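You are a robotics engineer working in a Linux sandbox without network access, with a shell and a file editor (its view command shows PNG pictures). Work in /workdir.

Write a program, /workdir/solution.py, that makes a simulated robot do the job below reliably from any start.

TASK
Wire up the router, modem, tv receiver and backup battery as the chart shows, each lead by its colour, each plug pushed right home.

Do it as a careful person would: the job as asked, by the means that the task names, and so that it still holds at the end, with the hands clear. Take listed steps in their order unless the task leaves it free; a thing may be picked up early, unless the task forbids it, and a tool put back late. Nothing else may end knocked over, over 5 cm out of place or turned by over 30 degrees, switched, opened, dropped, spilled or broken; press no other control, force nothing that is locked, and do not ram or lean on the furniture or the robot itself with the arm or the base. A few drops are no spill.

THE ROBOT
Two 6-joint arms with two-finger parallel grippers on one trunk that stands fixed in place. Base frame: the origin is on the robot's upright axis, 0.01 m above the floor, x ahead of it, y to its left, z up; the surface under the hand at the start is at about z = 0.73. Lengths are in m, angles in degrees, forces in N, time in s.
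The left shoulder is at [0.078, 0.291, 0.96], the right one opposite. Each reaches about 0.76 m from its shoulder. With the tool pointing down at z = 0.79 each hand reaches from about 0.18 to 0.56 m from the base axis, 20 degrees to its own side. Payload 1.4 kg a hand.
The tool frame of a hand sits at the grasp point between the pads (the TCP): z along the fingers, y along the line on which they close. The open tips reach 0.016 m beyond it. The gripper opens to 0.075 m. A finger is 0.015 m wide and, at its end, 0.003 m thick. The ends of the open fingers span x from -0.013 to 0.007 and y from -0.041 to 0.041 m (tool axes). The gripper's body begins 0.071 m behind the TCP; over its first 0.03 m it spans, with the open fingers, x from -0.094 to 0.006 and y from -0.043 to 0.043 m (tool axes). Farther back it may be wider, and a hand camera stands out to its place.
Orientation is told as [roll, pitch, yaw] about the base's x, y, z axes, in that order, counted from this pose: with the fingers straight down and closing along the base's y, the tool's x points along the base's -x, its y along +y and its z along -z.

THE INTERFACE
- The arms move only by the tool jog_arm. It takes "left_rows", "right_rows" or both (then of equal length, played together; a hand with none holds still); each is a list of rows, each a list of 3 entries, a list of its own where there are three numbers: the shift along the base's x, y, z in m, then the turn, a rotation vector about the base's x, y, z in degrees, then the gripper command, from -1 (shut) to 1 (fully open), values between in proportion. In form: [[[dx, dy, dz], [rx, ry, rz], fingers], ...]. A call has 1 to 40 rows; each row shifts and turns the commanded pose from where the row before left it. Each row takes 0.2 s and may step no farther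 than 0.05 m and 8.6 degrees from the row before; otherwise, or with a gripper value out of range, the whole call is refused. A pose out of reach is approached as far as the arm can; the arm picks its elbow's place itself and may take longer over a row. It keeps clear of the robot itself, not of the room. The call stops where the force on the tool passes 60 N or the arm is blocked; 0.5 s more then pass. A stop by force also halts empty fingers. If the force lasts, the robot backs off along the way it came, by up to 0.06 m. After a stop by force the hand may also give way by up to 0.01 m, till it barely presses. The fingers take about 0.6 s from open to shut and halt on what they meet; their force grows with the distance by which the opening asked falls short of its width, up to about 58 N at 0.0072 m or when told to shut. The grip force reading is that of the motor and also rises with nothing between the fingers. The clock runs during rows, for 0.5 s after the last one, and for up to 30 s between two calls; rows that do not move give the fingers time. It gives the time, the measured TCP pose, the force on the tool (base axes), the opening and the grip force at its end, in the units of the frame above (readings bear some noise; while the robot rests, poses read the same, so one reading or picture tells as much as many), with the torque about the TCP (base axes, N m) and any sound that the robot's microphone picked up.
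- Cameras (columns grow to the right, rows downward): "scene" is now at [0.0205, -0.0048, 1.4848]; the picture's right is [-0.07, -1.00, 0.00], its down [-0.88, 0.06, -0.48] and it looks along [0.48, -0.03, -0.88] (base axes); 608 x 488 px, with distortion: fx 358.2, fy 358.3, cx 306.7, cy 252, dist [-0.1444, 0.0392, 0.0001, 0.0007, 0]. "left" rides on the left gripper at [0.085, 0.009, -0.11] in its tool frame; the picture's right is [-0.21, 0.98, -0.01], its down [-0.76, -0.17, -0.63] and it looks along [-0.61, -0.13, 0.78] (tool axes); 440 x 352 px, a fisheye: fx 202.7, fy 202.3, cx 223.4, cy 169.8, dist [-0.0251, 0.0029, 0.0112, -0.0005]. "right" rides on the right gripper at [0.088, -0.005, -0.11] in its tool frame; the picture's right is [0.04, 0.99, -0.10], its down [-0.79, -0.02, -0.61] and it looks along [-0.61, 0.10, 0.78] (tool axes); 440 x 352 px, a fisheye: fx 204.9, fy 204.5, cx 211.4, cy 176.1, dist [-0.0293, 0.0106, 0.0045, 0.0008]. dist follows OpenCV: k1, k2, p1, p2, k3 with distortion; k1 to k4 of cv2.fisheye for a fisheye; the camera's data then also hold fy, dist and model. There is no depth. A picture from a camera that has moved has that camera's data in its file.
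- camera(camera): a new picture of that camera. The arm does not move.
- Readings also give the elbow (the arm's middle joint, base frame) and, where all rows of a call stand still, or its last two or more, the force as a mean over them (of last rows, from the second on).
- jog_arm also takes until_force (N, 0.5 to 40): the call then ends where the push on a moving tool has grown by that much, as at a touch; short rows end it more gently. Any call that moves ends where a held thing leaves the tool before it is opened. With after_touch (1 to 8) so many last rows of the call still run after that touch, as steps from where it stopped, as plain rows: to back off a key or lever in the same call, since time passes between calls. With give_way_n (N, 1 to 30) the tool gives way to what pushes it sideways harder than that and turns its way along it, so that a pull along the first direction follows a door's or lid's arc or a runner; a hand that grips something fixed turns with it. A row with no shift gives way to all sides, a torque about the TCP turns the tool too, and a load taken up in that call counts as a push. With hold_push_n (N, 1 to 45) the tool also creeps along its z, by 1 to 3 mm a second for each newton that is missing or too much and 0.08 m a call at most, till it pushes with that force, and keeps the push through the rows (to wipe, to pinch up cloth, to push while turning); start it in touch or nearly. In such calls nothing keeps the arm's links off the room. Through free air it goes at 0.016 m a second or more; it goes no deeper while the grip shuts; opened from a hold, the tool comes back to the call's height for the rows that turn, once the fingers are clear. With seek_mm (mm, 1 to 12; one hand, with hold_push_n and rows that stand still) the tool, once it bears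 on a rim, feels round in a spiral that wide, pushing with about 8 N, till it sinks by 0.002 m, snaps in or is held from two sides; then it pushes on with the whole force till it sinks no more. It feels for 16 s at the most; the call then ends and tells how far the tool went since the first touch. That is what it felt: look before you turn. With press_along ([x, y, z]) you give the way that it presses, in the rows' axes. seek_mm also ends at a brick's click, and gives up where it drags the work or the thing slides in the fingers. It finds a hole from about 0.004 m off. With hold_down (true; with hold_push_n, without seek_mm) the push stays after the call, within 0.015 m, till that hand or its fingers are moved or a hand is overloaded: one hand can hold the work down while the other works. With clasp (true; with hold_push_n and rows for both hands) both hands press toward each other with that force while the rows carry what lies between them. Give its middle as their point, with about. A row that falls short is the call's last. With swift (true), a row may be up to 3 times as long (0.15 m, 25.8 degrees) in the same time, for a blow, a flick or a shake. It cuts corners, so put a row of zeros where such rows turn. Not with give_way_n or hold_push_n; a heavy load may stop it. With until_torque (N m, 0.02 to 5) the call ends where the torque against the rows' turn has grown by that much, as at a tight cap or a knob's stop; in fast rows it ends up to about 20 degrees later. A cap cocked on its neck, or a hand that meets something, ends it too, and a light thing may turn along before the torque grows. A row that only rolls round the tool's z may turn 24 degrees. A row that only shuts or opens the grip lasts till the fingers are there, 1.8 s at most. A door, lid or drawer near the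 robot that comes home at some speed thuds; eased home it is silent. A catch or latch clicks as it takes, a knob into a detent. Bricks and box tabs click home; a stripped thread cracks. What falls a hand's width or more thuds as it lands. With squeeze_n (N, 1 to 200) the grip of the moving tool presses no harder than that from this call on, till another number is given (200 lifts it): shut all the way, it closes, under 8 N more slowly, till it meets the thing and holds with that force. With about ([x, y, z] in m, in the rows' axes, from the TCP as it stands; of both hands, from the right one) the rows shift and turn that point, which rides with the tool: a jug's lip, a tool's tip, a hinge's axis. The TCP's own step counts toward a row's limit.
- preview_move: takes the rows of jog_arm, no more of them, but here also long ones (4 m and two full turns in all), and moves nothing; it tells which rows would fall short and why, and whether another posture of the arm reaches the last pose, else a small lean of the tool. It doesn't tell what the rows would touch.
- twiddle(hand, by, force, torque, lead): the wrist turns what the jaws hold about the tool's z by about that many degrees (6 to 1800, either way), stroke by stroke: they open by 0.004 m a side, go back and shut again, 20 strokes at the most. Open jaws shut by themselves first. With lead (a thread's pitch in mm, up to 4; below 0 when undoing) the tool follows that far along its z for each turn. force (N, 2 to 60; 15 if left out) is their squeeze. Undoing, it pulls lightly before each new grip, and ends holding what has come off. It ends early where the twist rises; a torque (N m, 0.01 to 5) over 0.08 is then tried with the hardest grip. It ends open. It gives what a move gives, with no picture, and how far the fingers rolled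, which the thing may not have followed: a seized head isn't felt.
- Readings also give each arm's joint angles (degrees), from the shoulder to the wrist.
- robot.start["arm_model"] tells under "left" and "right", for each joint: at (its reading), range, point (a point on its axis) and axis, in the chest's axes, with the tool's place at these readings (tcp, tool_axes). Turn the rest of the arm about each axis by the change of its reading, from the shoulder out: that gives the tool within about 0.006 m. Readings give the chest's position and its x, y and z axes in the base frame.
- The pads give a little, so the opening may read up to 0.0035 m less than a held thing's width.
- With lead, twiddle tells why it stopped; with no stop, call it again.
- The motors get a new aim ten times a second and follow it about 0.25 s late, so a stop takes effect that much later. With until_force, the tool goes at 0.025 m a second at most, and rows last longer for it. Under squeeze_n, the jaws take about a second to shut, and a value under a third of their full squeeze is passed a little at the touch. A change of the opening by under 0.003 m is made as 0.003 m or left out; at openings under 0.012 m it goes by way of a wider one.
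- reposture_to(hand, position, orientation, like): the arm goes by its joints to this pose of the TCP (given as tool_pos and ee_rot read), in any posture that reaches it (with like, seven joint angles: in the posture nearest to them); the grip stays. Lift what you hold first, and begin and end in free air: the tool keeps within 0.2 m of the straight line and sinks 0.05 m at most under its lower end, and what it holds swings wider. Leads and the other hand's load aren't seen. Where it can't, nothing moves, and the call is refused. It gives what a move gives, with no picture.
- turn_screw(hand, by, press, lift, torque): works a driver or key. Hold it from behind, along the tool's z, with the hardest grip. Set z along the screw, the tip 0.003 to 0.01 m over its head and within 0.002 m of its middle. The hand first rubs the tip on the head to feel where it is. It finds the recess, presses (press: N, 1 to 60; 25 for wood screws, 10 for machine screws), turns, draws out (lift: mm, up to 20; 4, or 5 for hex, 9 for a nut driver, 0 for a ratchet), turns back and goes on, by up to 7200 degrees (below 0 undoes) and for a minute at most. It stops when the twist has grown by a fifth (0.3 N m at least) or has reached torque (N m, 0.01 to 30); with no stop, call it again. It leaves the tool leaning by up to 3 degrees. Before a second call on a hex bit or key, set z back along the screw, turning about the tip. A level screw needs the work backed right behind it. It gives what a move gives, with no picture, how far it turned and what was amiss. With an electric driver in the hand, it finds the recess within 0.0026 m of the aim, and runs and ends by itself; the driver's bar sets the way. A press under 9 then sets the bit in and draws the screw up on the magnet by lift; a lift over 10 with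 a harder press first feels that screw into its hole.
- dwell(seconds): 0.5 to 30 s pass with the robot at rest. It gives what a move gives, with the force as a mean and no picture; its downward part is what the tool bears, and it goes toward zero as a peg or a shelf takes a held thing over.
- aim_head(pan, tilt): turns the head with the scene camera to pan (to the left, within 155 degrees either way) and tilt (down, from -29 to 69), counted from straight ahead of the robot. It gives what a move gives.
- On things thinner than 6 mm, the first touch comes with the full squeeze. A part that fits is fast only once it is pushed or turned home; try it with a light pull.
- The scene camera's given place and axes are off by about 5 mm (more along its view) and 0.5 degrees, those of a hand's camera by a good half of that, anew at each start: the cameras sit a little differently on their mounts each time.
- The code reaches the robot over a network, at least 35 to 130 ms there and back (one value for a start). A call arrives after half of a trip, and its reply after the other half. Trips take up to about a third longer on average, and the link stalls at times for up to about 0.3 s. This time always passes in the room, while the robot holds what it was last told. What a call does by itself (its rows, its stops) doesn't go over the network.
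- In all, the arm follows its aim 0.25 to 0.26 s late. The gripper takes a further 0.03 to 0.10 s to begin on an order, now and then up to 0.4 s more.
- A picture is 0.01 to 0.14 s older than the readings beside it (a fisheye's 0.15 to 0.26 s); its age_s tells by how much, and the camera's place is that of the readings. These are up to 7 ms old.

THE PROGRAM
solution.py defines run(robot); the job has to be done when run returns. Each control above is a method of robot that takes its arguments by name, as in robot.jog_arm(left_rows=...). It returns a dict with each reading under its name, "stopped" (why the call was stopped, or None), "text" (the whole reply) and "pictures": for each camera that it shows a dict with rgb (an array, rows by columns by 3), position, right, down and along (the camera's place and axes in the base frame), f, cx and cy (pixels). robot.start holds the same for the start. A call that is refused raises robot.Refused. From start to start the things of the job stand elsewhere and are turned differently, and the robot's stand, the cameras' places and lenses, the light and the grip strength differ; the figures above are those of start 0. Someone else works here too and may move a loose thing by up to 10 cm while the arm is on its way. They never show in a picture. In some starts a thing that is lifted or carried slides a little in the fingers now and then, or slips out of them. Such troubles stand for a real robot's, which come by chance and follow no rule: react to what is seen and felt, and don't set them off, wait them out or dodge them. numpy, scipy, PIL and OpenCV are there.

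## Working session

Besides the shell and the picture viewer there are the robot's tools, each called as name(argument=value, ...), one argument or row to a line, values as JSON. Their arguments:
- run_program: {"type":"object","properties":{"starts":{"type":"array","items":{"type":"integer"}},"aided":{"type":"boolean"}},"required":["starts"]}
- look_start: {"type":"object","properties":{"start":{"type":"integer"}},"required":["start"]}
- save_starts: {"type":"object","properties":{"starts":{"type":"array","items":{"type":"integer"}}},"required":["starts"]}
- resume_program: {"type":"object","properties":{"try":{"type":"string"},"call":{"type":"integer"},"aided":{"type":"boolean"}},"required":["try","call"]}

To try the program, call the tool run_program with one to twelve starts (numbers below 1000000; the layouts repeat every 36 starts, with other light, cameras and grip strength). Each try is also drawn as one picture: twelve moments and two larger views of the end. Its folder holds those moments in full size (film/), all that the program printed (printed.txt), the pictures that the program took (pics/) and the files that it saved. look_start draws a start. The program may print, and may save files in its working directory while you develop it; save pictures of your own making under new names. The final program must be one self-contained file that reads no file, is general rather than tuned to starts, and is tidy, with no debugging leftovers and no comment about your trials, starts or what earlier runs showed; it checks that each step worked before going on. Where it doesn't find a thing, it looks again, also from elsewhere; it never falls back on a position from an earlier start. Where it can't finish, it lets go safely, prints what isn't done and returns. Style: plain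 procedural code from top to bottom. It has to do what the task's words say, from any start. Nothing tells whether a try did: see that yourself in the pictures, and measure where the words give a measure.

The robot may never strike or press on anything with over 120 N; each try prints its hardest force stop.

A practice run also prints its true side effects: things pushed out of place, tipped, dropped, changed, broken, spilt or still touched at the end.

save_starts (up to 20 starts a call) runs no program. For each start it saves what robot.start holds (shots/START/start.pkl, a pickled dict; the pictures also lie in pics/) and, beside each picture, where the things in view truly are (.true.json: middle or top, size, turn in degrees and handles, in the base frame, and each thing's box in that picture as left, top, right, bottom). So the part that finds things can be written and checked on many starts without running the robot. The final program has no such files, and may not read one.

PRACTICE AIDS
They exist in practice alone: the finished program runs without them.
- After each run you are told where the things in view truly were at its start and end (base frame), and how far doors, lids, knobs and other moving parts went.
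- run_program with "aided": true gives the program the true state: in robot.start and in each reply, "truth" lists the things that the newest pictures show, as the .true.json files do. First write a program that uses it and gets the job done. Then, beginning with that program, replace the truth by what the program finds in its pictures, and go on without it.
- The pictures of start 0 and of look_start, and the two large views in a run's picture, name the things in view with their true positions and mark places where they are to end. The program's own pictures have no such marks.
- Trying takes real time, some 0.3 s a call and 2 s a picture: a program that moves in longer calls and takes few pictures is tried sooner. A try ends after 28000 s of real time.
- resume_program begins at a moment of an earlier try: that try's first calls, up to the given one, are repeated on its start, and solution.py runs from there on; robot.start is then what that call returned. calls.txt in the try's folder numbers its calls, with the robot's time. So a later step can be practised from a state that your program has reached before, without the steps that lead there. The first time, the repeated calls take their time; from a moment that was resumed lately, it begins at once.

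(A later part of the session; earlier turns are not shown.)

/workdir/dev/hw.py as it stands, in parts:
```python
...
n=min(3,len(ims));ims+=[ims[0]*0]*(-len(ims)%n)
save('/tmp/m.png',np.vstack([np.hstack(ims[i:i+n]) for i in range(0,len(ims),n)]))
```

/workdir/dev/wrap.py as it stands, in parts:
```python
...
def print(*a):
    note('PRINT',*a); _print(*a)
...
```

run_program(
  starts=[1009,2018,3027,4036,5045,14126],
)

```text
start 1009: the program ran to its end; ended at 768 s after 453 calls; force stops 0; side effects: none; picture: runs/052_start1009/film.png
truly, at the start (base frame, m): blue lead middle [0.33, 0.368, 0.733]; blue network plug middle [0.248, 0.391, 0.736], turned 43.0 degrees; blue network plug middle [0.228, 0.423, 0.736], turned 73.0 degrees; red lead middle [0.501, 0.377, 0.734]; red round plug middle [0.407, 0.293, 0.736], turned 153.0 degrees; red flat plug middle [0.37, 0.292, 0.735], turned 116.0 degrees; green lead middle [0.358, 0.045, 0.733]; green round plug middle [0.313, 0.141, 0.736], turned 4.0 degrees; green round plug middle [0.354, 0.159, 0.736], turned 10.0 degrees; black lead middle [0.652, -0.531, 0.731]; black round plug middle [0.542, -0.511, 0.736], turned 66.0 degrees; black round plug middle [0.586, -0.454, 0.736], turned 40.0 degrees; yellow lead middle [0.522, -0.254, 0.732]; yellow network plug middle [0.439, -0.207, 0.736], turned 54.0 degrees; yellow network plug middle [0.39, -0.116, 0.736], turned 93.0 degrees; wiring chart middle [0.771, 0.133, 0.865], turned -94.0 degrees
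truly, at the end (base frame, m): blue lead middle [0.332, 0.19, 0.745]; blue network plug middle [0.427, 0.249, 0.757], turned -81.0 degrees; blue network plug middle [0.439, 0.172, 0.757], turned -81.0 degrees; red lead middle [0.328, 0.14, 0.741]; red round plug middle [0.417, 0.296, 0.756], turned 101.0 degrees; red flat plug middle [0.465, 0.004, 0.756], turned 98.0 degrees; green lead middle [0.398, -0.02, 0.748]; green round plug middle [0.453, 0.079, 0.756], turned -80.0 degrees; green round plug middle [0.473, -0.043, 0.756], turned -81.0 degrees; black lead middle [0.39, -0.161, 0.743]; black round plug middle [0.479, -0.09, 0.756], turned -79.0 degrees; black round plug middle [0.492, -0.168, 0.756], turned -78.0 degrees; yellow lead middle [0.375, -0.05, 0.739]; yellow network plug middle [0.502, -0.214, 0.756], turned -81.0 degrees; yellow network plug middle [0.447, 0.125, 0.756], turned -80.0 degrees; red tape gun middle [0.308, 0.834, 0.759], turned 78.0 degrees

start 2018: the program ran to its end; ended at 683 s after 379 calls; force stops 0; side effects: none; picture: runs/052_start2018/film.png
truly, at the start (base frame, m): blue lead middle [0.559, 0.327, 0.747]; blue network plug middle [0.465, 0.297, 0.751], turned 89.0 degrees; blue network plug middle [0.443, 0.324, 0.751], turned 95.0 degrees; red lead middle [0.495, 0.197, 0.747]; red round plug middle [0.327, 0.218, 0.751], turned 66.0 degrees; red flat plug middle [0.362, 0.233, 0.75], turned 92.0 degrees; green lead middle [0.323, -0.118, 0.747]; green round plug middle [0.314, -0.003, 0.751], turned -9.0 degrees; green round plug middle [0.371, -0.015, 0.751], turned -11.0 degrees; black lead middle [0.48, -0.646, 0.747]; black round plug middle [0.367, -0.669, 0.751], turned 85.0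 degrees; black round plug middle [0.401, -0.552, 0.751], turned 52.0 degrees; yellow lead middle [0.369, -0.451, 0.747]; yellow network plug middle [0.216, -0.388, 0.751], turned 65.0 degrees; yellow network plug middle [0.259, -0.326, 0.751], turned 62.0 degrees; wiring chart middle [0.707, -0.154, 0.875], turned -97.0 degrees
truly, at the end (base frame, m): blue lead middle [0.363, 0.053, 0.76]; blue network plug middle [0.456, -0.006, 0.774], turned -97.0 degrees; blue network plug middle [0.464, 0.064, 0.774], turned -97.0 degrees; red lead middle [0.315, -0.025, 0.755]; red round plug middle [0.468, 0.118, 0.773], turned -97.0 degrees; red flat plug middle [0.434, -0.174, 0.773], turned -99.0 degrees; green lead middle [0.328, -0.157, 0.759]; green round plug middle [0.441, -0.11, 0.774], turned -96.0 degrees; green round plug middle [0.428, -0.227, 0.774], turned -97.0 degrees; black lead middle [0.316, -0.298, 0.759]; black round plug middle [0.422, -0.279, 0.774], turned -96.0 degrees; black round plug middle [0.414, -0.349, 0.773], turned -96.0 degrees; yellow lead middle [0.32, -0.215, 0.755]; yellow network plug middle [0.41, -0.403, 0.774], turned -97.0 degrees; yellow network plug middle [0.45, -0.059, 0.774], turned -96.0 degrees

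start 3027: the program ran to its end; ended at 1095 s after 579 calls; force stops 0; side effects: none; picture: runs/052_start3027/film.png
truly, at the start (base frame, m): blue lead middle [0.582, 0.436, 0.735]; blue network plug middle [0.513, 0.383, 0.738], turned 83.0 degrees; blue network plug middle [0.453, 0.496, 0.738], turned 70.0 degrees; red lead middle [0.518, 0.323, 0.734]; red round plug middle [0.368, 0.281, 0.738], turned 64.0 degrees; red flat plug middle [0.386, 0.317, 0.737], turned 64.0 degrees; green lead middle [0.395, -0.046, 0.734]; green round plug middle [0.336, 0.039, 0.738], turned 13.0 degrees; green round plug middle [0.366, 0.068, 0.738], turned 37.0 degrees; black lead middle [0.596, -0.406, 0.734]; black round plug middle [0.518, -0.461, 0.738], turned 105.0 degrees; black round plug middle [0.494, -0.452, 0.738], turned 120.0 degrees; yellow lead middle [0.535, -0.21, 0.755]; yellow network plug middle [0.413, -0.247, 0.738], turned 109.0 degrees; yellow network plug middle [0.378, -0.22, 0.738], turned 109.0 degrees
truly, at the end (base frame, m): blue lead middle [0.352, 0.169, 0.746]; blue network plug middle [0.454, 0.211, 0.76], turned -87.0 degrees; blue network plug middle [0.458, 0.138, 0.76], turned -87.0 degrees; red lead middle [0.345, 0.084, 0.752]; red round plug middle [0.448, 0.263, 0.759], turned -85.0 degrees; red flat plug middle [0.465, -0.032, 0.76], turned 93.0 degrees; green lead middle [0.36, -0.022, 0.745]; green round plug middle [0.462, 0.037, 0.76], turned -86.0 degrees; green round plug middle [0.469, -0.082, 0.76], turned -87.0 degrees; black lead middle [0.371, -0.167, 0.751]; black round plug middle [0.476, -0.206, 0.76], turned 93.0 degrees; black round plug middle [0.472, -0.133, 0.76], turned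 93.0 degrees; yellow lead middle [0.349, -0.107, 0.749]; yellow network plug middle [0.461, 0.087, 0.76], turned -86.0 degrees; yellow network plug middle [0.48, -0.259, 0.76], turned -85.0 degrees; red tape gun middle [0.413, 0.904, 0.761], turned 38.0 degrees

start 4036: the program ran to its end; ended at 749 s after 434 calls; force stops 0; side effects: none; picture: runs/052_start4036/film.png
truly, at the start (base frame, m): blue lead middle [0.585, 0.359, 0.749]; blue network plug middle [0.493, 0.289, 0.752], turned 122.0 degrees; blue network plug middle [0.496, 0.333, 0.752], turned 140.0 degrees; red lead middle [0.536, 0.191, 0.75]; red round plug middle [0.441, 0.074, 0.752], turned 113.0 degrees; red flat plug middle [0.412, 0.154, 0.752], turned 62.0 degrees; green lead middle [0.366, -0.037, 0.749]; green round plug middle [0.441, 0.054, 0.752], turned -44.0 degrees; green round plug middle [0.438, 0.025, 0.752], turned -28.0 degrees; black lead middle [0.417, -0.627, 0.749]; black round plug middle [0.303, -0.609, 0.752], turned 60.0 degrees; black round plug middle [0.36, -0.533, 0.752], turned 50.0 degrees; yellow lead middle [0.495, -0.406, 0.749]; yellow network plug middle [0.373, -0.38, 0.752], turned 121.0 degrees; yellow network plug middle [0.352, -0.346, 0.752], turned 121.0 degrees
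truly, at the end (base frame, m): blue lead middle [0.401, 0.067, 0.76]; blue network plug middle [0.493, 0.029, 0.773], turned -97.0 degrees; blue network plug middle [0.502, 0.107, 0.773], turned -96.0 degrees; red lead middle [0.367, -0.009, 0.757]; red round plug middle [0.504, 0.156, 0.773], turned -96.0 degrees; red flat plug middle [0.473, -0.139, 0.773], turned -98.0 degrees; green lead middle [0.371, -0.114, 0.761]; green round plug middle [0.482, -0.064, 0.773], turned -96.0 degrees; green round plug middle [0.468, -0.186, 0.774], turned -96.0 degrees; black lead middle [0.357, -0.268, 0.76]; black round plug middle [0.463, -0.233, 0.773], turned -97.0 degrees; black round plug middle [0.454, -0.311, 0.773], turned -96.0 degrees; yellow lead middle [0.352, -0.153, 0.757]; yellow network plug middle [0.488, -0.018, 0.774], turned -96.0 degrees; yellow network plug middle [0.451, -0.36, 0.773], turned -96.0 degrees; red tape gun middle [0.525, 0.755, 0.776], turned -52.0 degrees

start 5045: the program ran to its end; ended at 919 s after 533 calls; force stops 0; side effects: none; picture: runs/052_start5045/film.png
truly, at the start (base frame, m): blue lead middle [0.434, 0.466, 0.743]; blue network plug middle [0.341, 0.398, 0.747], turned 115.0 degrees; blue network plug middle [0.322, 0.476, 0.747], turned 98.0 degrees; red lead middle [0.368, 0.291, 0.743]; red round plug middle [0.244, 0.201, 0.747], turned 93.0 degrees; red flat plug middle [0.208, 0.305, 0.746], turned 67.0 degrees; green lead middle [0.355, -0.025, 0.743]; green round plug middle [0.331, 0.09, 0.747], turned 2.0 degrees; green round plug middle [0.42, 0.073, 0.747], turned -24.0 degrees; black lead middle [0.534, -0.502, 0.743]; black round plug middle [0.437, -0.541, 0.747], turned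 100.0 degrees; black round plug middle [0.425, -0.498, 0.747], turned 90.0 degrees; yellow lead middle [0.654, -0.341, 0.743]; yellow network plug middle [0.516, -0.384, 0.747], turned 133.0 degrees; yellow network plug middle [0.489, -0.355, 0.747], turned 126.0 degrees
truly, at the end (base frame, m): blue lead middle [0.326, 0.128, 0.757]; blue network plug middle [0.419, 0.194, 0.77], turned -76.0 degrees; blue network plug middle [0.436, 0.127, 0.77], turned -78.0 degrees; red lead middle [0.34, 0.04, 0.753]; red round plug middle [0.404, 0.246, 0.77], turned -75.0 degrees; red flat plug middle [0.475, -0.039, 0.77], turned -76.0 degrees; green lead middle [0.376, -0.014, 0.756]; green round plug middle [0.46, 0.023, 0.77], turned -77.0 degrees; green round plug middle [0.487, -0.09, 0.77], turned -78.0 degrees; black lead middle [0.409, -0.207, 0.756]; black round plug middle [0.5, -0.142, 0.77], turned -77.0 degrees; black round plug middle [0.516, -0.21, 0.77], turned -76.0 degrees; yellow lead middle [0.383, -0.122, 0.754]; yellow network plug middle [0.532, -0.262, 0.77], turned -76.0 degrees; yellow network plug middle [0.449, 0.074, 0.771], turned -75.0 degrees

start 14126: the program ran to its end; ended at 772 s after 429 calls; force stops 0; side effects: none; picture: runs/052_start14126/film.png
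truly, at the start (base frame, m): blue lead middle [0.592, 0.558, 0.747]; blue network plug middle [0.505, 0.493, 0.751], turned 116.0 degrees; blue network plug middle [0.487, 0.529, 0.751], turned 116.0 degrees; red lead middle [0.405, 0.358, 0.748]; red round plug middle [0.282, 0.39, 0.751], turned 18.0 degrees; red flat plug middle [0.263, 0.334, 0.75], turned 85.0 degrees; green lead middle [0.317, 0.048, 0.748]; green round plug middle [0.35, 0.151, 0.751], turned -17.0 degrees; green round plug middle [0.314, 0.156, 0.75], turned -10.0 degrees; black lead middle [0.497, -0.297, 0.747]; black round plug middle [0.465, -0.404, 0.751], turned 153.0 degrees; black round plug middle [0.389, -0.338, 0.751], turned 118.0 degrees; yellow lead middle [0.425, -0.175, 0.772]; yellow network plug middle [0.321, -0.298, 0.751], turned 111.0 degrees; yellow network plug middle [0.253, -0.187, 0.751], turned 114.0 degrees
truly, at the end (base frame, m): blue lead middle [0.364, 0.232, 0.76]; blue network plug middle [0.463, 0.194, 0.773], turned -92.0 degrees; blue network plug middle [0.465, 0.267, 0.773], turned -91.0 degrees; red lead middle [0.333, 0.159, 0.754]; red round plug middle [0.464, 0.319, 0.772], turned -90.0 degrees; red flat plug middle [0.458, 0.024, 0.773], turned -91.0 degrees; green lead middle [0.363, 0.038, 0.758]; green round plug middle [0.457, -0.026, 0.773], turned -92.0 degrees; green round plug middle [0.46, 0.093, 0.773], turned -91.0 degrees; black lead middle [0.353, -0.108, 0.76]; black round plug middle [0.456, -0.077, 0.773], turned -90.0 degrees; black round plug middle [0.455, -0.15, 0.772], turned -92.0 degrees; yellow lead middle [0.32, -0.029, 0.754]; yellow network plug middle [0.462, 0.143, 0.773], turned -90.0 degrees; yellow network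 plug middle [0.456, -0.203, 0.773], turned -92.0 degrees
```

```bash
cd /workdir/dev; cat > ms.py <<'E'
# input: start then x y (mm) of the plugs in the order b b r rflat g g k k y y
import sys,numpy as np
for l in sys.stdin:
    s,*v=l.split();P=np.array(v,float).reshape(10,2);n=np.array(list('bbrfggkkyy'));o=np.argsort(-P[:,1]);P=P[o]-P.mean(0)
    u=np.linalg.svd(P)[2];a=u[0]*np.sign(u[0,1]);d=u[1]*np.sign(u[1,0])
    print(s,''.join(n[o])=='rbbygfgkky','depth',(P@d).round(1),'side max',abs(P@a-[261,209,136,85,34,-34,-85,-136,-208,-261]).max().round(1))
E
python3 ms.py <<'E'
1009 427 249 439 172 417 296 465 4 453 79 473 -43 479 -90 492 -168 502 -214 447 125
2018 456 -6 464 64 468 118 434 -174 441 -110 428 -227 422 -279 414 -349 410 -403 450 -59
3027 454 211 458 138 448 263 465 -32 462 37 469 -82 476 -206 472 -133 461 87 480 -259
4036 493 29 502 107 504 156 473 -139 482 -64 468 -186 463 -233 454 -311 488 -18 451 -360
5045 419 194 436 127 404 246 475 -39 460 23 487 -90 500 -142 516 -210 532 -262 449 74
14126 463 194 465 267 464 319 458 24 457 -26 460 93 456 -77 455 -150 462 143 456 -203
E
cat ../runs/052*/printed.txt; head -5 ../runs/052_start1009/calls.txt | cut -c1-200; grep -c snap ../runs/052*/calls.txt
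```

```text
1009 True depth [-1.4  1.   0.6  1.1 -0.3 -0.3  0.1 -1.4 -1.   1.6] side max 4.5
2018 True depth [-1.2  1.1  1.3  1.5 -1.5 -1.  -0.8 -0.7 -0.5  1.8] side max 2.2
3027 True depth [-1.8  1.3  1.2  1.3 -0.5 -1.4 -0.3 -0.1 -0.3  0.7] side max 0.9
4036 True depth [-1.9  1.4  0.9  1.   0.1 -0.7 -0.6 -0.5 -1.   1.4] side max 4.2
5045 True depth [-1.5  0.7  1.2  1.2 -0.2 -0.4 -0.9 -0.7 -1.3  1.8] side max 2.6
14126 True depth [-0.9  1.2  0.6  0.7 -0.3 -0.9 -0.9 -0.9 -0.4  1.7] side max 0.6
1 3.4 s jog_arm
2 4.1 s reposture_to
3 7.5 s jog_arm
4 8.2 s reposture_to
5 8.6 s camera
../runs/052_start1009/calls.txt:0
../runs/052_start14126/calls.txt:0
../runs/052_start2018/calls.txt:0
../runs/052_start3027/calls.txt:0
../runs/052_start4036/calls.txt:0
../runs/052_start5045/calls.txt:0
```

run_program(
  starts=[6054,7063,8072,9081,10090,11099],
)

```text
start 6054: the program ran to its end; ended at 835 s after 439 calls; force stops 0; side effects: none; picture: runs/053_start6054/film.png
truly, at the start (base frame, m): blue lead middle [0.453, 0.481, 0.734]; blue network plug middle [0.348, 0.512, 0.737], turned 59.0 degrees; blue network plug middle [0.374, 0.553, 0.737], turned 64.0 degrees; red lead middle [0.571, 0.388, 0.756]; red round plug middle [0.421, 0.342, 0.738], turned 113.0 degrees; red flat plug middle [0.45, 0.415, 0.736], turned 84.0 degrees; green lead middle [0.439, 0.108, 0.734]; green round plug middle [0.35, 0.173, 0.737], turned 45.0 degrees; green round plug middle [0.383, 0.205, 0.737], turned 40.0 degrees; black lead middle [0.714, -0.311, 0.734]; black round plug middle [0.619, -0.321, 0.737], turned 73.0 degrees; black round plug middle [0.606, -0.28, 0.737], turned 83.0 degrees; yellow lead middle [0.648, -0.184, 0.734]; yellow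 network plug middle [0.507, -0.234, 0.737], turned 123.0 degrees; yellow network plug middle [0.485, -0.2, 0.737], turned 122.0 degrees
truly, at the end (base frame, m): blue lead middle [0.404, 0.292, 0.745]; blue network plug middle [0.506, 0.339, 0.758], turned -87.0 degrees; blue network plug middle [0.51, 0.262, 0.758], turned -87.0 degrees; red lead middle [0.379, 0.252, 0.748]; red round plug middle [0.501, 0.389, 0.758], turned -87.0 degrees; red flat plug middle [0.517, 0.093, 0.758], turned -89.0 degrees; green lead middle [0.413, 0.098, 0.744]; green round plug middle [0.514, 0.166, 0.758], turned -86.0 degrees; green round plug middle [0.521, 0.045, 0.758], turned -87.0 degrees; black lead middle [0.423, -0.042, 0.745]; black round plug middle [0.523, -0.003, 0.758], turned -87.0 degrees; black round plug middle [0.527, -0.081, 0.758], turned -86.0 degrees; yellow lead middle [0.442, 0.046, 0.749]; yellow network plug middle [0.513, 0.214, 0.758], turned 94.0 degrees; yellow network plug middle [0.531, -0.13, 0.758], turned -88.0 degrees

start 7063: the program ran to its end; ended at 832 s after 449 calls; force stops 0; side effects: none; picture: runs/053_start7063/film.png
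truly, at the start (base frame, m): blue lead middle [0.502, 0.304, 0.741]; blue network plug middle [0.411, 0.365, 0.742], turned 47.0 degrees; blue network plug middle [0.439, 0.392, 0.742], turned 48.0 degrees; red lead middle [0.538, 0.272, 0.739]; red round plug middle [0.394, 0.209, 0.742], turned 104.0 degrees; red flat plug middle [0.384, 0.247, 0.741], turned 105.0 degrees; green lead middle [0.433, -0.048, 0.739]; green round plug middle [0.378, 0.06, 0.742], turned 12.0 degrees; green round plug middle [0.495, 0.059, 0.742], turned -3.0 degrees; black lead middle [0.338, -0.523, 0.738]; black round plug middle [0.223, -0.51, 0.742], turned 65.0 degrees; black round plug middle [0.287, -0.415, 0.742], turned 42.0 degrees; yellow lead middle [0.416, -0.358, 0.738]; yellow network plug middle [0.291, -0.298, 0.742], turned 85.0 degrees; yellow network plug middle [0.275, -0.27, 0.742], turned 93.0 degrees
truly, at the end (base frame, m): blue lead middle [0.398, 0.119, 0.754]; blue network plug middle [0.494, 0.079, 0.764], turned 76.0 degrees; blue network plug middle [0.509, 0.148, 0.764], turned 79.0 degrees; red lead middle [0.356, 0.088, 0.746]; red round plug middle [0.518, 0.201, 0.764], turned -101.0 degrees; red flat plug middle [0.458, -0.088, 0.764], turned -102.0 degrees; green lead middle [0.366, -0.066, 0.749]; green round plug middle [0.448, -0.138, 0.764], turned -102.0 degrees; green round plug middle [0.472, -0.023, 0.764], turned -101.0 degrees; black lead middle [0.334, -0.209, 0.75]; black round plug middle [0.423, -0.259, 0.764], turned -101.0 degrees; black round plug middle [0.438, -0.189, 0.764], turned -101.0 degrees; yellow lead middle [0.331, -0.098, 0.745]; yellow network plug middle [0.484, 0.028, 0.764], turned -101.0 degrees; yellow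 network plug middle [0.414, -0.312, 0.764], turned -102.0 degrees

start 8072: the program ran to its end; ended at 738 s after 406 calls; force stops 0; side effects: none; picture: runs/053_start8072/film.png
truly, at the start (base frame, m): blue lead middle [0.402, 0.367, 0.752]; blue network plug middle [0.317, 0.3, 0.756], turned 117.0 degrees; blue network plug middle [0.299, 0.336, 0.756], turned 117.0 degrees; red lead middle [0.485, 0.229, 0.752]; red round plug middle [0.344, 0.142, 0.756], turned 106.0 degrees; red flat plug middle [0.365, 0.164, 0.755], turned 117.0 degrees; green lead middle [0.414, -0.071, 0.752]; green round plug middle [0.392, 0.045, 0.756], turned -1.0 degrees; green round plug middle [0.442, 0.025, 0.756], turned 28.0 degrees; black lead middle [0.494, -0.499, 0.752]; black round plug middle [0.404, -0.555, 0.756], turned 104.0 degrees; black round plug middle [0.382, -0.478, 0.756], turned 85.0 degrees; yellow lead middle [0.512, -0.406, 0.752]; yellow network plug middle [0.352, -0.387, 0.756], turned 76.0 degrees; yellow network plug middle [0.373, -0.312, 0.756], turned 75.0 degrees
truly, at the end (base frame, m): blue lead middle [0.37, 0.11, 0.764]; blue network plug middle [0.476, 0.146, 0.777], turned -92.0 degrees; blue network plug middle [0.474, 0.071, 0.777], turned -91.0 degrees; red lead middle [0.341, 0.04, 0.76]; red round plug middle [0.476, 0.197, 0.777], turned -91.0 degrees; red flat plug middle [0.467, -0.098, 0.777], turned -92.0 degrees; green lead middle [0.363, -0.08, 0.762]; green round plug middle [0.469, -0.027, 0.777], turned -91.0 degrees; green round plug middle [0.466, -0.148, 0.777], turned -91.0 degrees; black lead middle [0.361, -0.235, 0.763]; black round plug middle [0.465, -0.197, 0.777], turned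 -91.0 degrees; black round plug middle [0.462, -0.272, 0.776], turned -91.0 degrees; yellow lead middle [0.358, -0.144, 0.762]; yellow network plug middle [0.463, -0.323, 0.777], turned -92.0 degrees; yellow network plug middle [0.472, 0.022, 0.777], turned -91.0 degrees; red tape gun middle [0.532, 0.772, 0.779], turned -27.0 degrees

start 9081: the program ran to its end; ended at 787 s after 429 calls; force stops 0; side effects: none; picture: runs/053_start9081/film.png
truly, at the start (base frame, m): blue lead middle [0.393, 0.407, 0.745]; blue network plug middle [0.287, 0.46, 0.748], turned 42.0 degrees; blue network plug middle [0.377, 0.521, 0.748], turned 27.0 degrees; red lead middle [0.39, 0.362, 0.747]; red round plug middle [0.301, 0.241, 0.748], turned 83.0 degrees; red flat plug middle [0.376, 0.321, 0.747], turned 92.0 degrees; green lead middle [0.386, 0.105, 0.745]; green round plug middle [0.388, 0.217, 0.748], turned -12.0 degrees; green round plug middle [0.453, 0.198, 0.748], turned -29.0 degrees; black lead middle [0.54, -0.45, 0.745]; black round plug middle [0.419, -0.467, 0.748], turned 85.0 degrees; black round plug middle [0.476, -0.356, 0.748], turned 68.0 degrees; yellow lead middle [0.459, -0.269, 0.745]; yellow network plug middle [0.298, -0.27, 0.748], turned 110.0 degrees; yellow network plug middle [0.31, -0.211, 0.748], turned 81.0 degrees
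truly, at the end (base frame, m): blue lead middle [0.381, 0.237, 0.756]; blue network plug middle [0.485, 0.28, 0.769], turned -90.0 degrees; blue network plug middle [0.485, 0.203, 0.769], turned -90.0 degrees; red lead middle [0.352, 0.172, 0.752]; red round plug middle [0.482, 0.33, 0.769], turned -89.0 degrees; red flat plug middle [0.483, 0.034, 0.769], turned -94.0 degrees; green lead middle [0.378, 0.045, 0.754]; green round plug middle [0.483, 0.107, 0.769], turned -90.0 degrees; green round plug middle [0.483, -0.015, 0.769], turned -90.0 degrees; black lead middle [0.381, -0.095, 0.756]; black round plug middle [0.483, -0.063, 0.768], turned -90.0 degrees; black round plug middle [0.483, -0.14, 0.769], turned -90.0 degrees; yellow lead middle [0.352, -0.015, 0.753]; yellow network plug middle [0.485, 0.155, 0.769], turned -90.0 degrees; yellow network plug middle [0.485, -0.19, 0.769], turned -91.0 degrees

start 10090: the program ran to its end; ended at 789 s after 445 calls; force stops 0; side effects: none; picture: runs/053_start10090/film.png
truly, at the start (base frame, m): blue lead middle [0.564, 0.615, 0.752]; blue network plug middle [0.46, 0.644, 0.756], turned 63.0 degrees; blue network plug middle [0.478, 0.68, 0.756], turned 63.0 degrees; red lead middle [0.427, 0.454, 0.752]; red round plug middle [0.318, 0.297, 0.756], turned 117.0 degrees; red flat plug middle [0.342, 0.395, 0.755], turned 155.0 degrees; green lead middle [0.474, 0.033, 0.752]; green round plug middle [0.422, 0.128, 0.756], turned 37.0 degrees; green round plug middle [0.459, 0.135, 0.756], turned 50.0 degrees; black lead middle [0.498, -0.19, 0.752]; black round plug middle [0.466, -0.298, 0.756], turned 152.0 degrees; black round plug middle [0.4, -0.242, 0.756], turned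 127.0 degrees; yellow lead middle [0.607, -0.115, 0.752]; yellow network plug middle [0.45, -0.102, 0.756], turned 77.0 degrees; yellow network plug middle [0.46, -0.064, 0.756], turned 73.0 degrees
truly, at the end (base frame, m): blue lead middle [0.356, 0.312, 0.764]; blue network plug middle [0.451, 0.368, 0.777], turned -79.0 degrees; blue network plug middle [0.465, 0.294, 0.777], turned -81.0 degrees; red lead middle [0.344, 0.233, 0.761]; red round plug middle [0.44, 0.417, 0.777], turned -78.0 degrees; red flat plug middle [0.496, 0.127, 0.777], turned -81.0 degrees; green lead middle [0.391, 0.135, 0.762]; green round plug middle [0.482, 0.197, 0.778], turned -79.0 degrees; green round plug middle [0.505, 0.079, 0.777], turned -80.0 degrees; black lead middle [0.42, -0.025, 0.764]; black round plug middle [0.514, 0.03, 0.776], turned -80.0 degrees; black round plug middle [0.529, -0.044, 0.778], turned -79.0 degrees; yellow lead middle [0.379, 0.058, 0.76]; yellow network plug middle [0.475, 0.245, 0.777], turned -77.0 degrees; yellow network plug middle [0.54, -0.093, 0.777], turned -81.0 degrees

start 11099: the program ran to its end; ended at 849 s after 467 calls; force stops 0; side effects: none; picture: runs/053_start11099/film.png
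truly, at the start (base frame, m): blue lead middle [0.54, 0.497, 0.741]; blue network plug middle [0.458, 0.427, 0.744], turned 119.0 degrees; blue network plug middle [0.438, 0.462, 0.744], turned 119.0 degrees; red lead middle [0.591, 0.343, 0.741]; red round plug middle [0.472, 0.218, 0.744], turned 140.0 degrees; red flat plug middle [0.438, 0.37, 0.743], turned 76.0 degrees; green lead middle [0.49, 0.041, 0.741]; green round plug middle [0.44, 0.135, 0.744], turned 8.0 degrees; green round plug middle [0.515, 0.161, 0.744], turned -5.0 degrees; black lead middle [0.471, -0.414, 0.741]; black round plug middle [0.393, -0.497, 0.744], turned 108.0 degrees; black round plug middle [0.355, -0.374, 0.744], turned 80.0 degrees; yellow lead middle [0.483, -0.285, 0.741]; yellow network plug middle [0.347, -0.263, 0.744], turned 43.0 degrees; yellow network plug middle [0.327, -0.214, 0.744], turned 105.0 degrees
truly, at the end (base frame, m): blue lead middle [0.446, 0.197, 0.753]; blue network plug middle [0.553, 0.234, 0.766], turned -94.0 degrees; blue network plug middle [0.547, 0.158, 0.766], turned -94.0 degrees; red lead middle [0.408, 0.135, 0.748]; red round plug middle [0.553, 0.285, 0.765], turned -94.0 degrees; red flat plug middle [0.533, -0.011, 0.765], turned -97.0 degrees; green lead middle [0.429, 0.009, 0.752]; green round plug middle [0.538, 0.062, 0.766], turned -94.0 degrees; green round plug middle [0.53, -0.06, 0.765], turned -94.0 degrees; black lead middle [0.421, -0.14, 0.753]; black round plug middle [0.526, -0.108, 0.766], turned -93.0 degrees; black round plug middle [0.52, -0.185, 0.765], turned -92.0 degrees; yellow lead middle [0.402, -0.043, 0.747]; yellow network plug middle [0.544, 0.11, 0.765], turned -94.0 degrees; yellow network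 plug middle [0.518, -0.234, 0.765], turned -96.0 degrees
```

```bash
cd /workdir/dev; export OMP_NUM_THREADS=1; python3 ms.py <<'E'
6054 506 339 510 262 501 389 517 93 514 166 521 45 523 -3 527 -81 513 214 531 -130
7063 494 79 509 148 518 201 458 -88 448 -138 472 -23 423 -259 438 -189 484 28 414 -312
8072 476 146 474 71 476 197 467 -98 469 -27 466 -148 465 -197 462 -272 463 -323 472 22
9081 485 280 485 203 482 330 483 34 483 107 483 -15 483 -63 483 -140 485 155 485 -190
10090 451 368 465 294 440 417 496 127 482 197 505 79 514 30 529 -44 475 245 540 -93
11099 553 234 547 158 553 285 533 -11 538 62 530 -60 526 -108 520 -185 544 110 518 -234
101 417 312 404 383 393 434 446 144 434 211 456 94 465 45 479 -27 427 262 490 -79
102 502 188 504 114 497 239 507 -55 506 14 510 -106 515 -230 512 -157 518 -281 506 63
103 495 143 488 212 480 267 511 -26 505 37 517 -79 523 -132 530 -201 501 90 538 -255
105 455 209 462 136 449 261 475 -33 468 34 480 -84 484 -135 491 -207 466 85 497 -260
107 438 204 433 279 428 330 449 34 444 107 452 -14 455 -63 461 -139 442 155 466 -189
72 479 187 476 114 479 240 466 -55 469 13 463 -106 459 -229 461 -157 458 -282 473 63
E
wc -c ../runs/05[23]*/printed.txt | tail -1; md5sum ../solution.py; rm -f /tmp/m.png; python3 - <<'E'
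import cv2,glob,numpy as np
ims=[]
for d in sorted(glob.glob('/workdir/runs/05[23]*')):
    im=cv2.imread(sorted(glob.glob(d+'/film/11_*'))[0]);h,w=im.shape[:2]
    im=cv2.resize(im[int(.08*h):int(.75*h),int(.2*w):int(.8*w)],(470,420),interpolation=cv2.INTER_CUBIC);cv2.putText(im,d.split('start')[1],(4,18),0,.6,(255,0,255),2);ims.append(im)
cv2.imwrite('/tmp/m.png',np.vstack([np.hstack(ims[i:i+4]) for i in (0,4,8)]))
E
```

```text
6054 True depth [-1.4  0.9  0.8  1.2 -0.3 -1.2  0.2 -0.4 -0.6  0.8] side max 3.4
7063 True depth [-0.9  1.1  0.4  0.9 -0.5 -1.  -0.7 -0.1 -0.6  1.3] side max 1.2
8072 True depth [-0.6  0.9  1.1  0.5 -1.1 -1.  -0.5 -0.1 -0.9  1.6] side max 2.0
9081 True depth [-1.8  1.2  1.3  1.3 -0.7 -0.7 -0.7 -0.7 -0.6  1.4] side max 3.1
10090 True depth [-0.8  0.8  0.6  1.2 -1.  -0.4 -0.6 -1.  -0.2  1.4] side max 1.8
11099 True depth [-2.3  1.5  1.1  1.6 -0.9 -0.6  0.  -0.4 -0.8  0.8] side max 2.9
101 True depth [-0.7  0.8  0.7  1.4 -1.  -1.3 -0.6 -0.7  0.   1.4] side max 1.0
102 True depth [-1.6  1.6  1.   1.2 -0.5 -1.9 -0.7 -0.4  0.   1.2] side max 1.1
103 True depth [-1.1  1.1  0.8  1.1 -0.5 -1.1 -0.8 -0.4 -0.7  1.6] side max 2.4
105 True depth [-0.6  0.7  1.3  0.8 -1.7 -0.7 -0.2 -0.7 -0.1  1.2] side max 0.7
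107 True depth [-0.8  0.6  0.4  1.1 -0.3 -0.3 -0.6 -1.  -0.3  1.2] side max 2.7
72 True depth [-1.2  1.2  1.5  0.8 -0.9 -0.8 -1.4 -1.1  0.2  1.6] side max 0.7
0 total
57d100a0f3cc26f00ad8ebc3e1c302e2  ../solution.py
```

View /tmp/m.png

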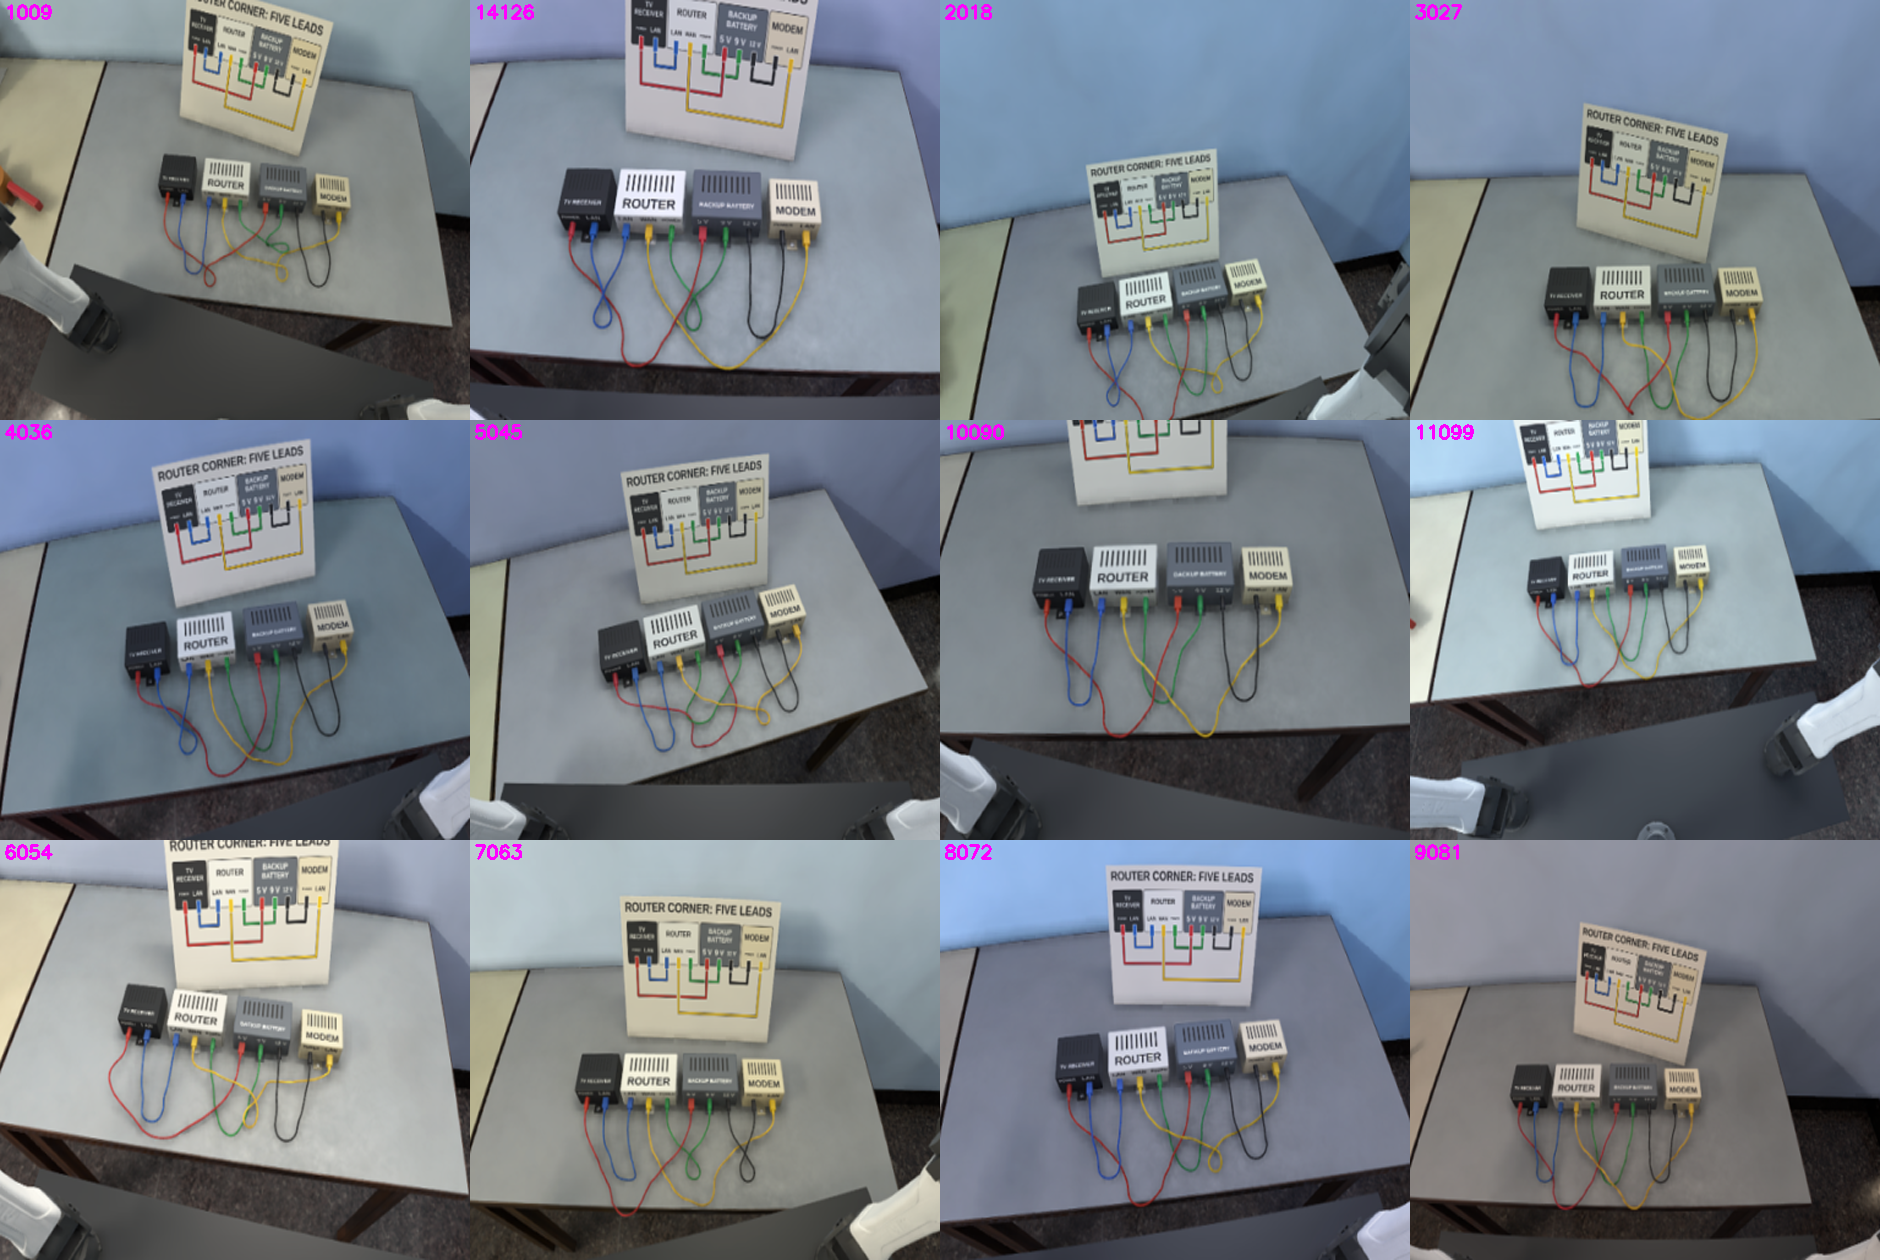

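```bash
cd /workdir && md5sum solution.py && python3 -c "import ast;ast.parse(open('solution.py').read());print('parses')" && wc -l solution.py && grep -nE "open\(|imread|pickle|np\.load|imwrite|DEV|truth" solution.py
```

```text
57d100a0f3cc26f00ad8ebc3e1c302e2  solution.py
parses
1907 solution.py
```

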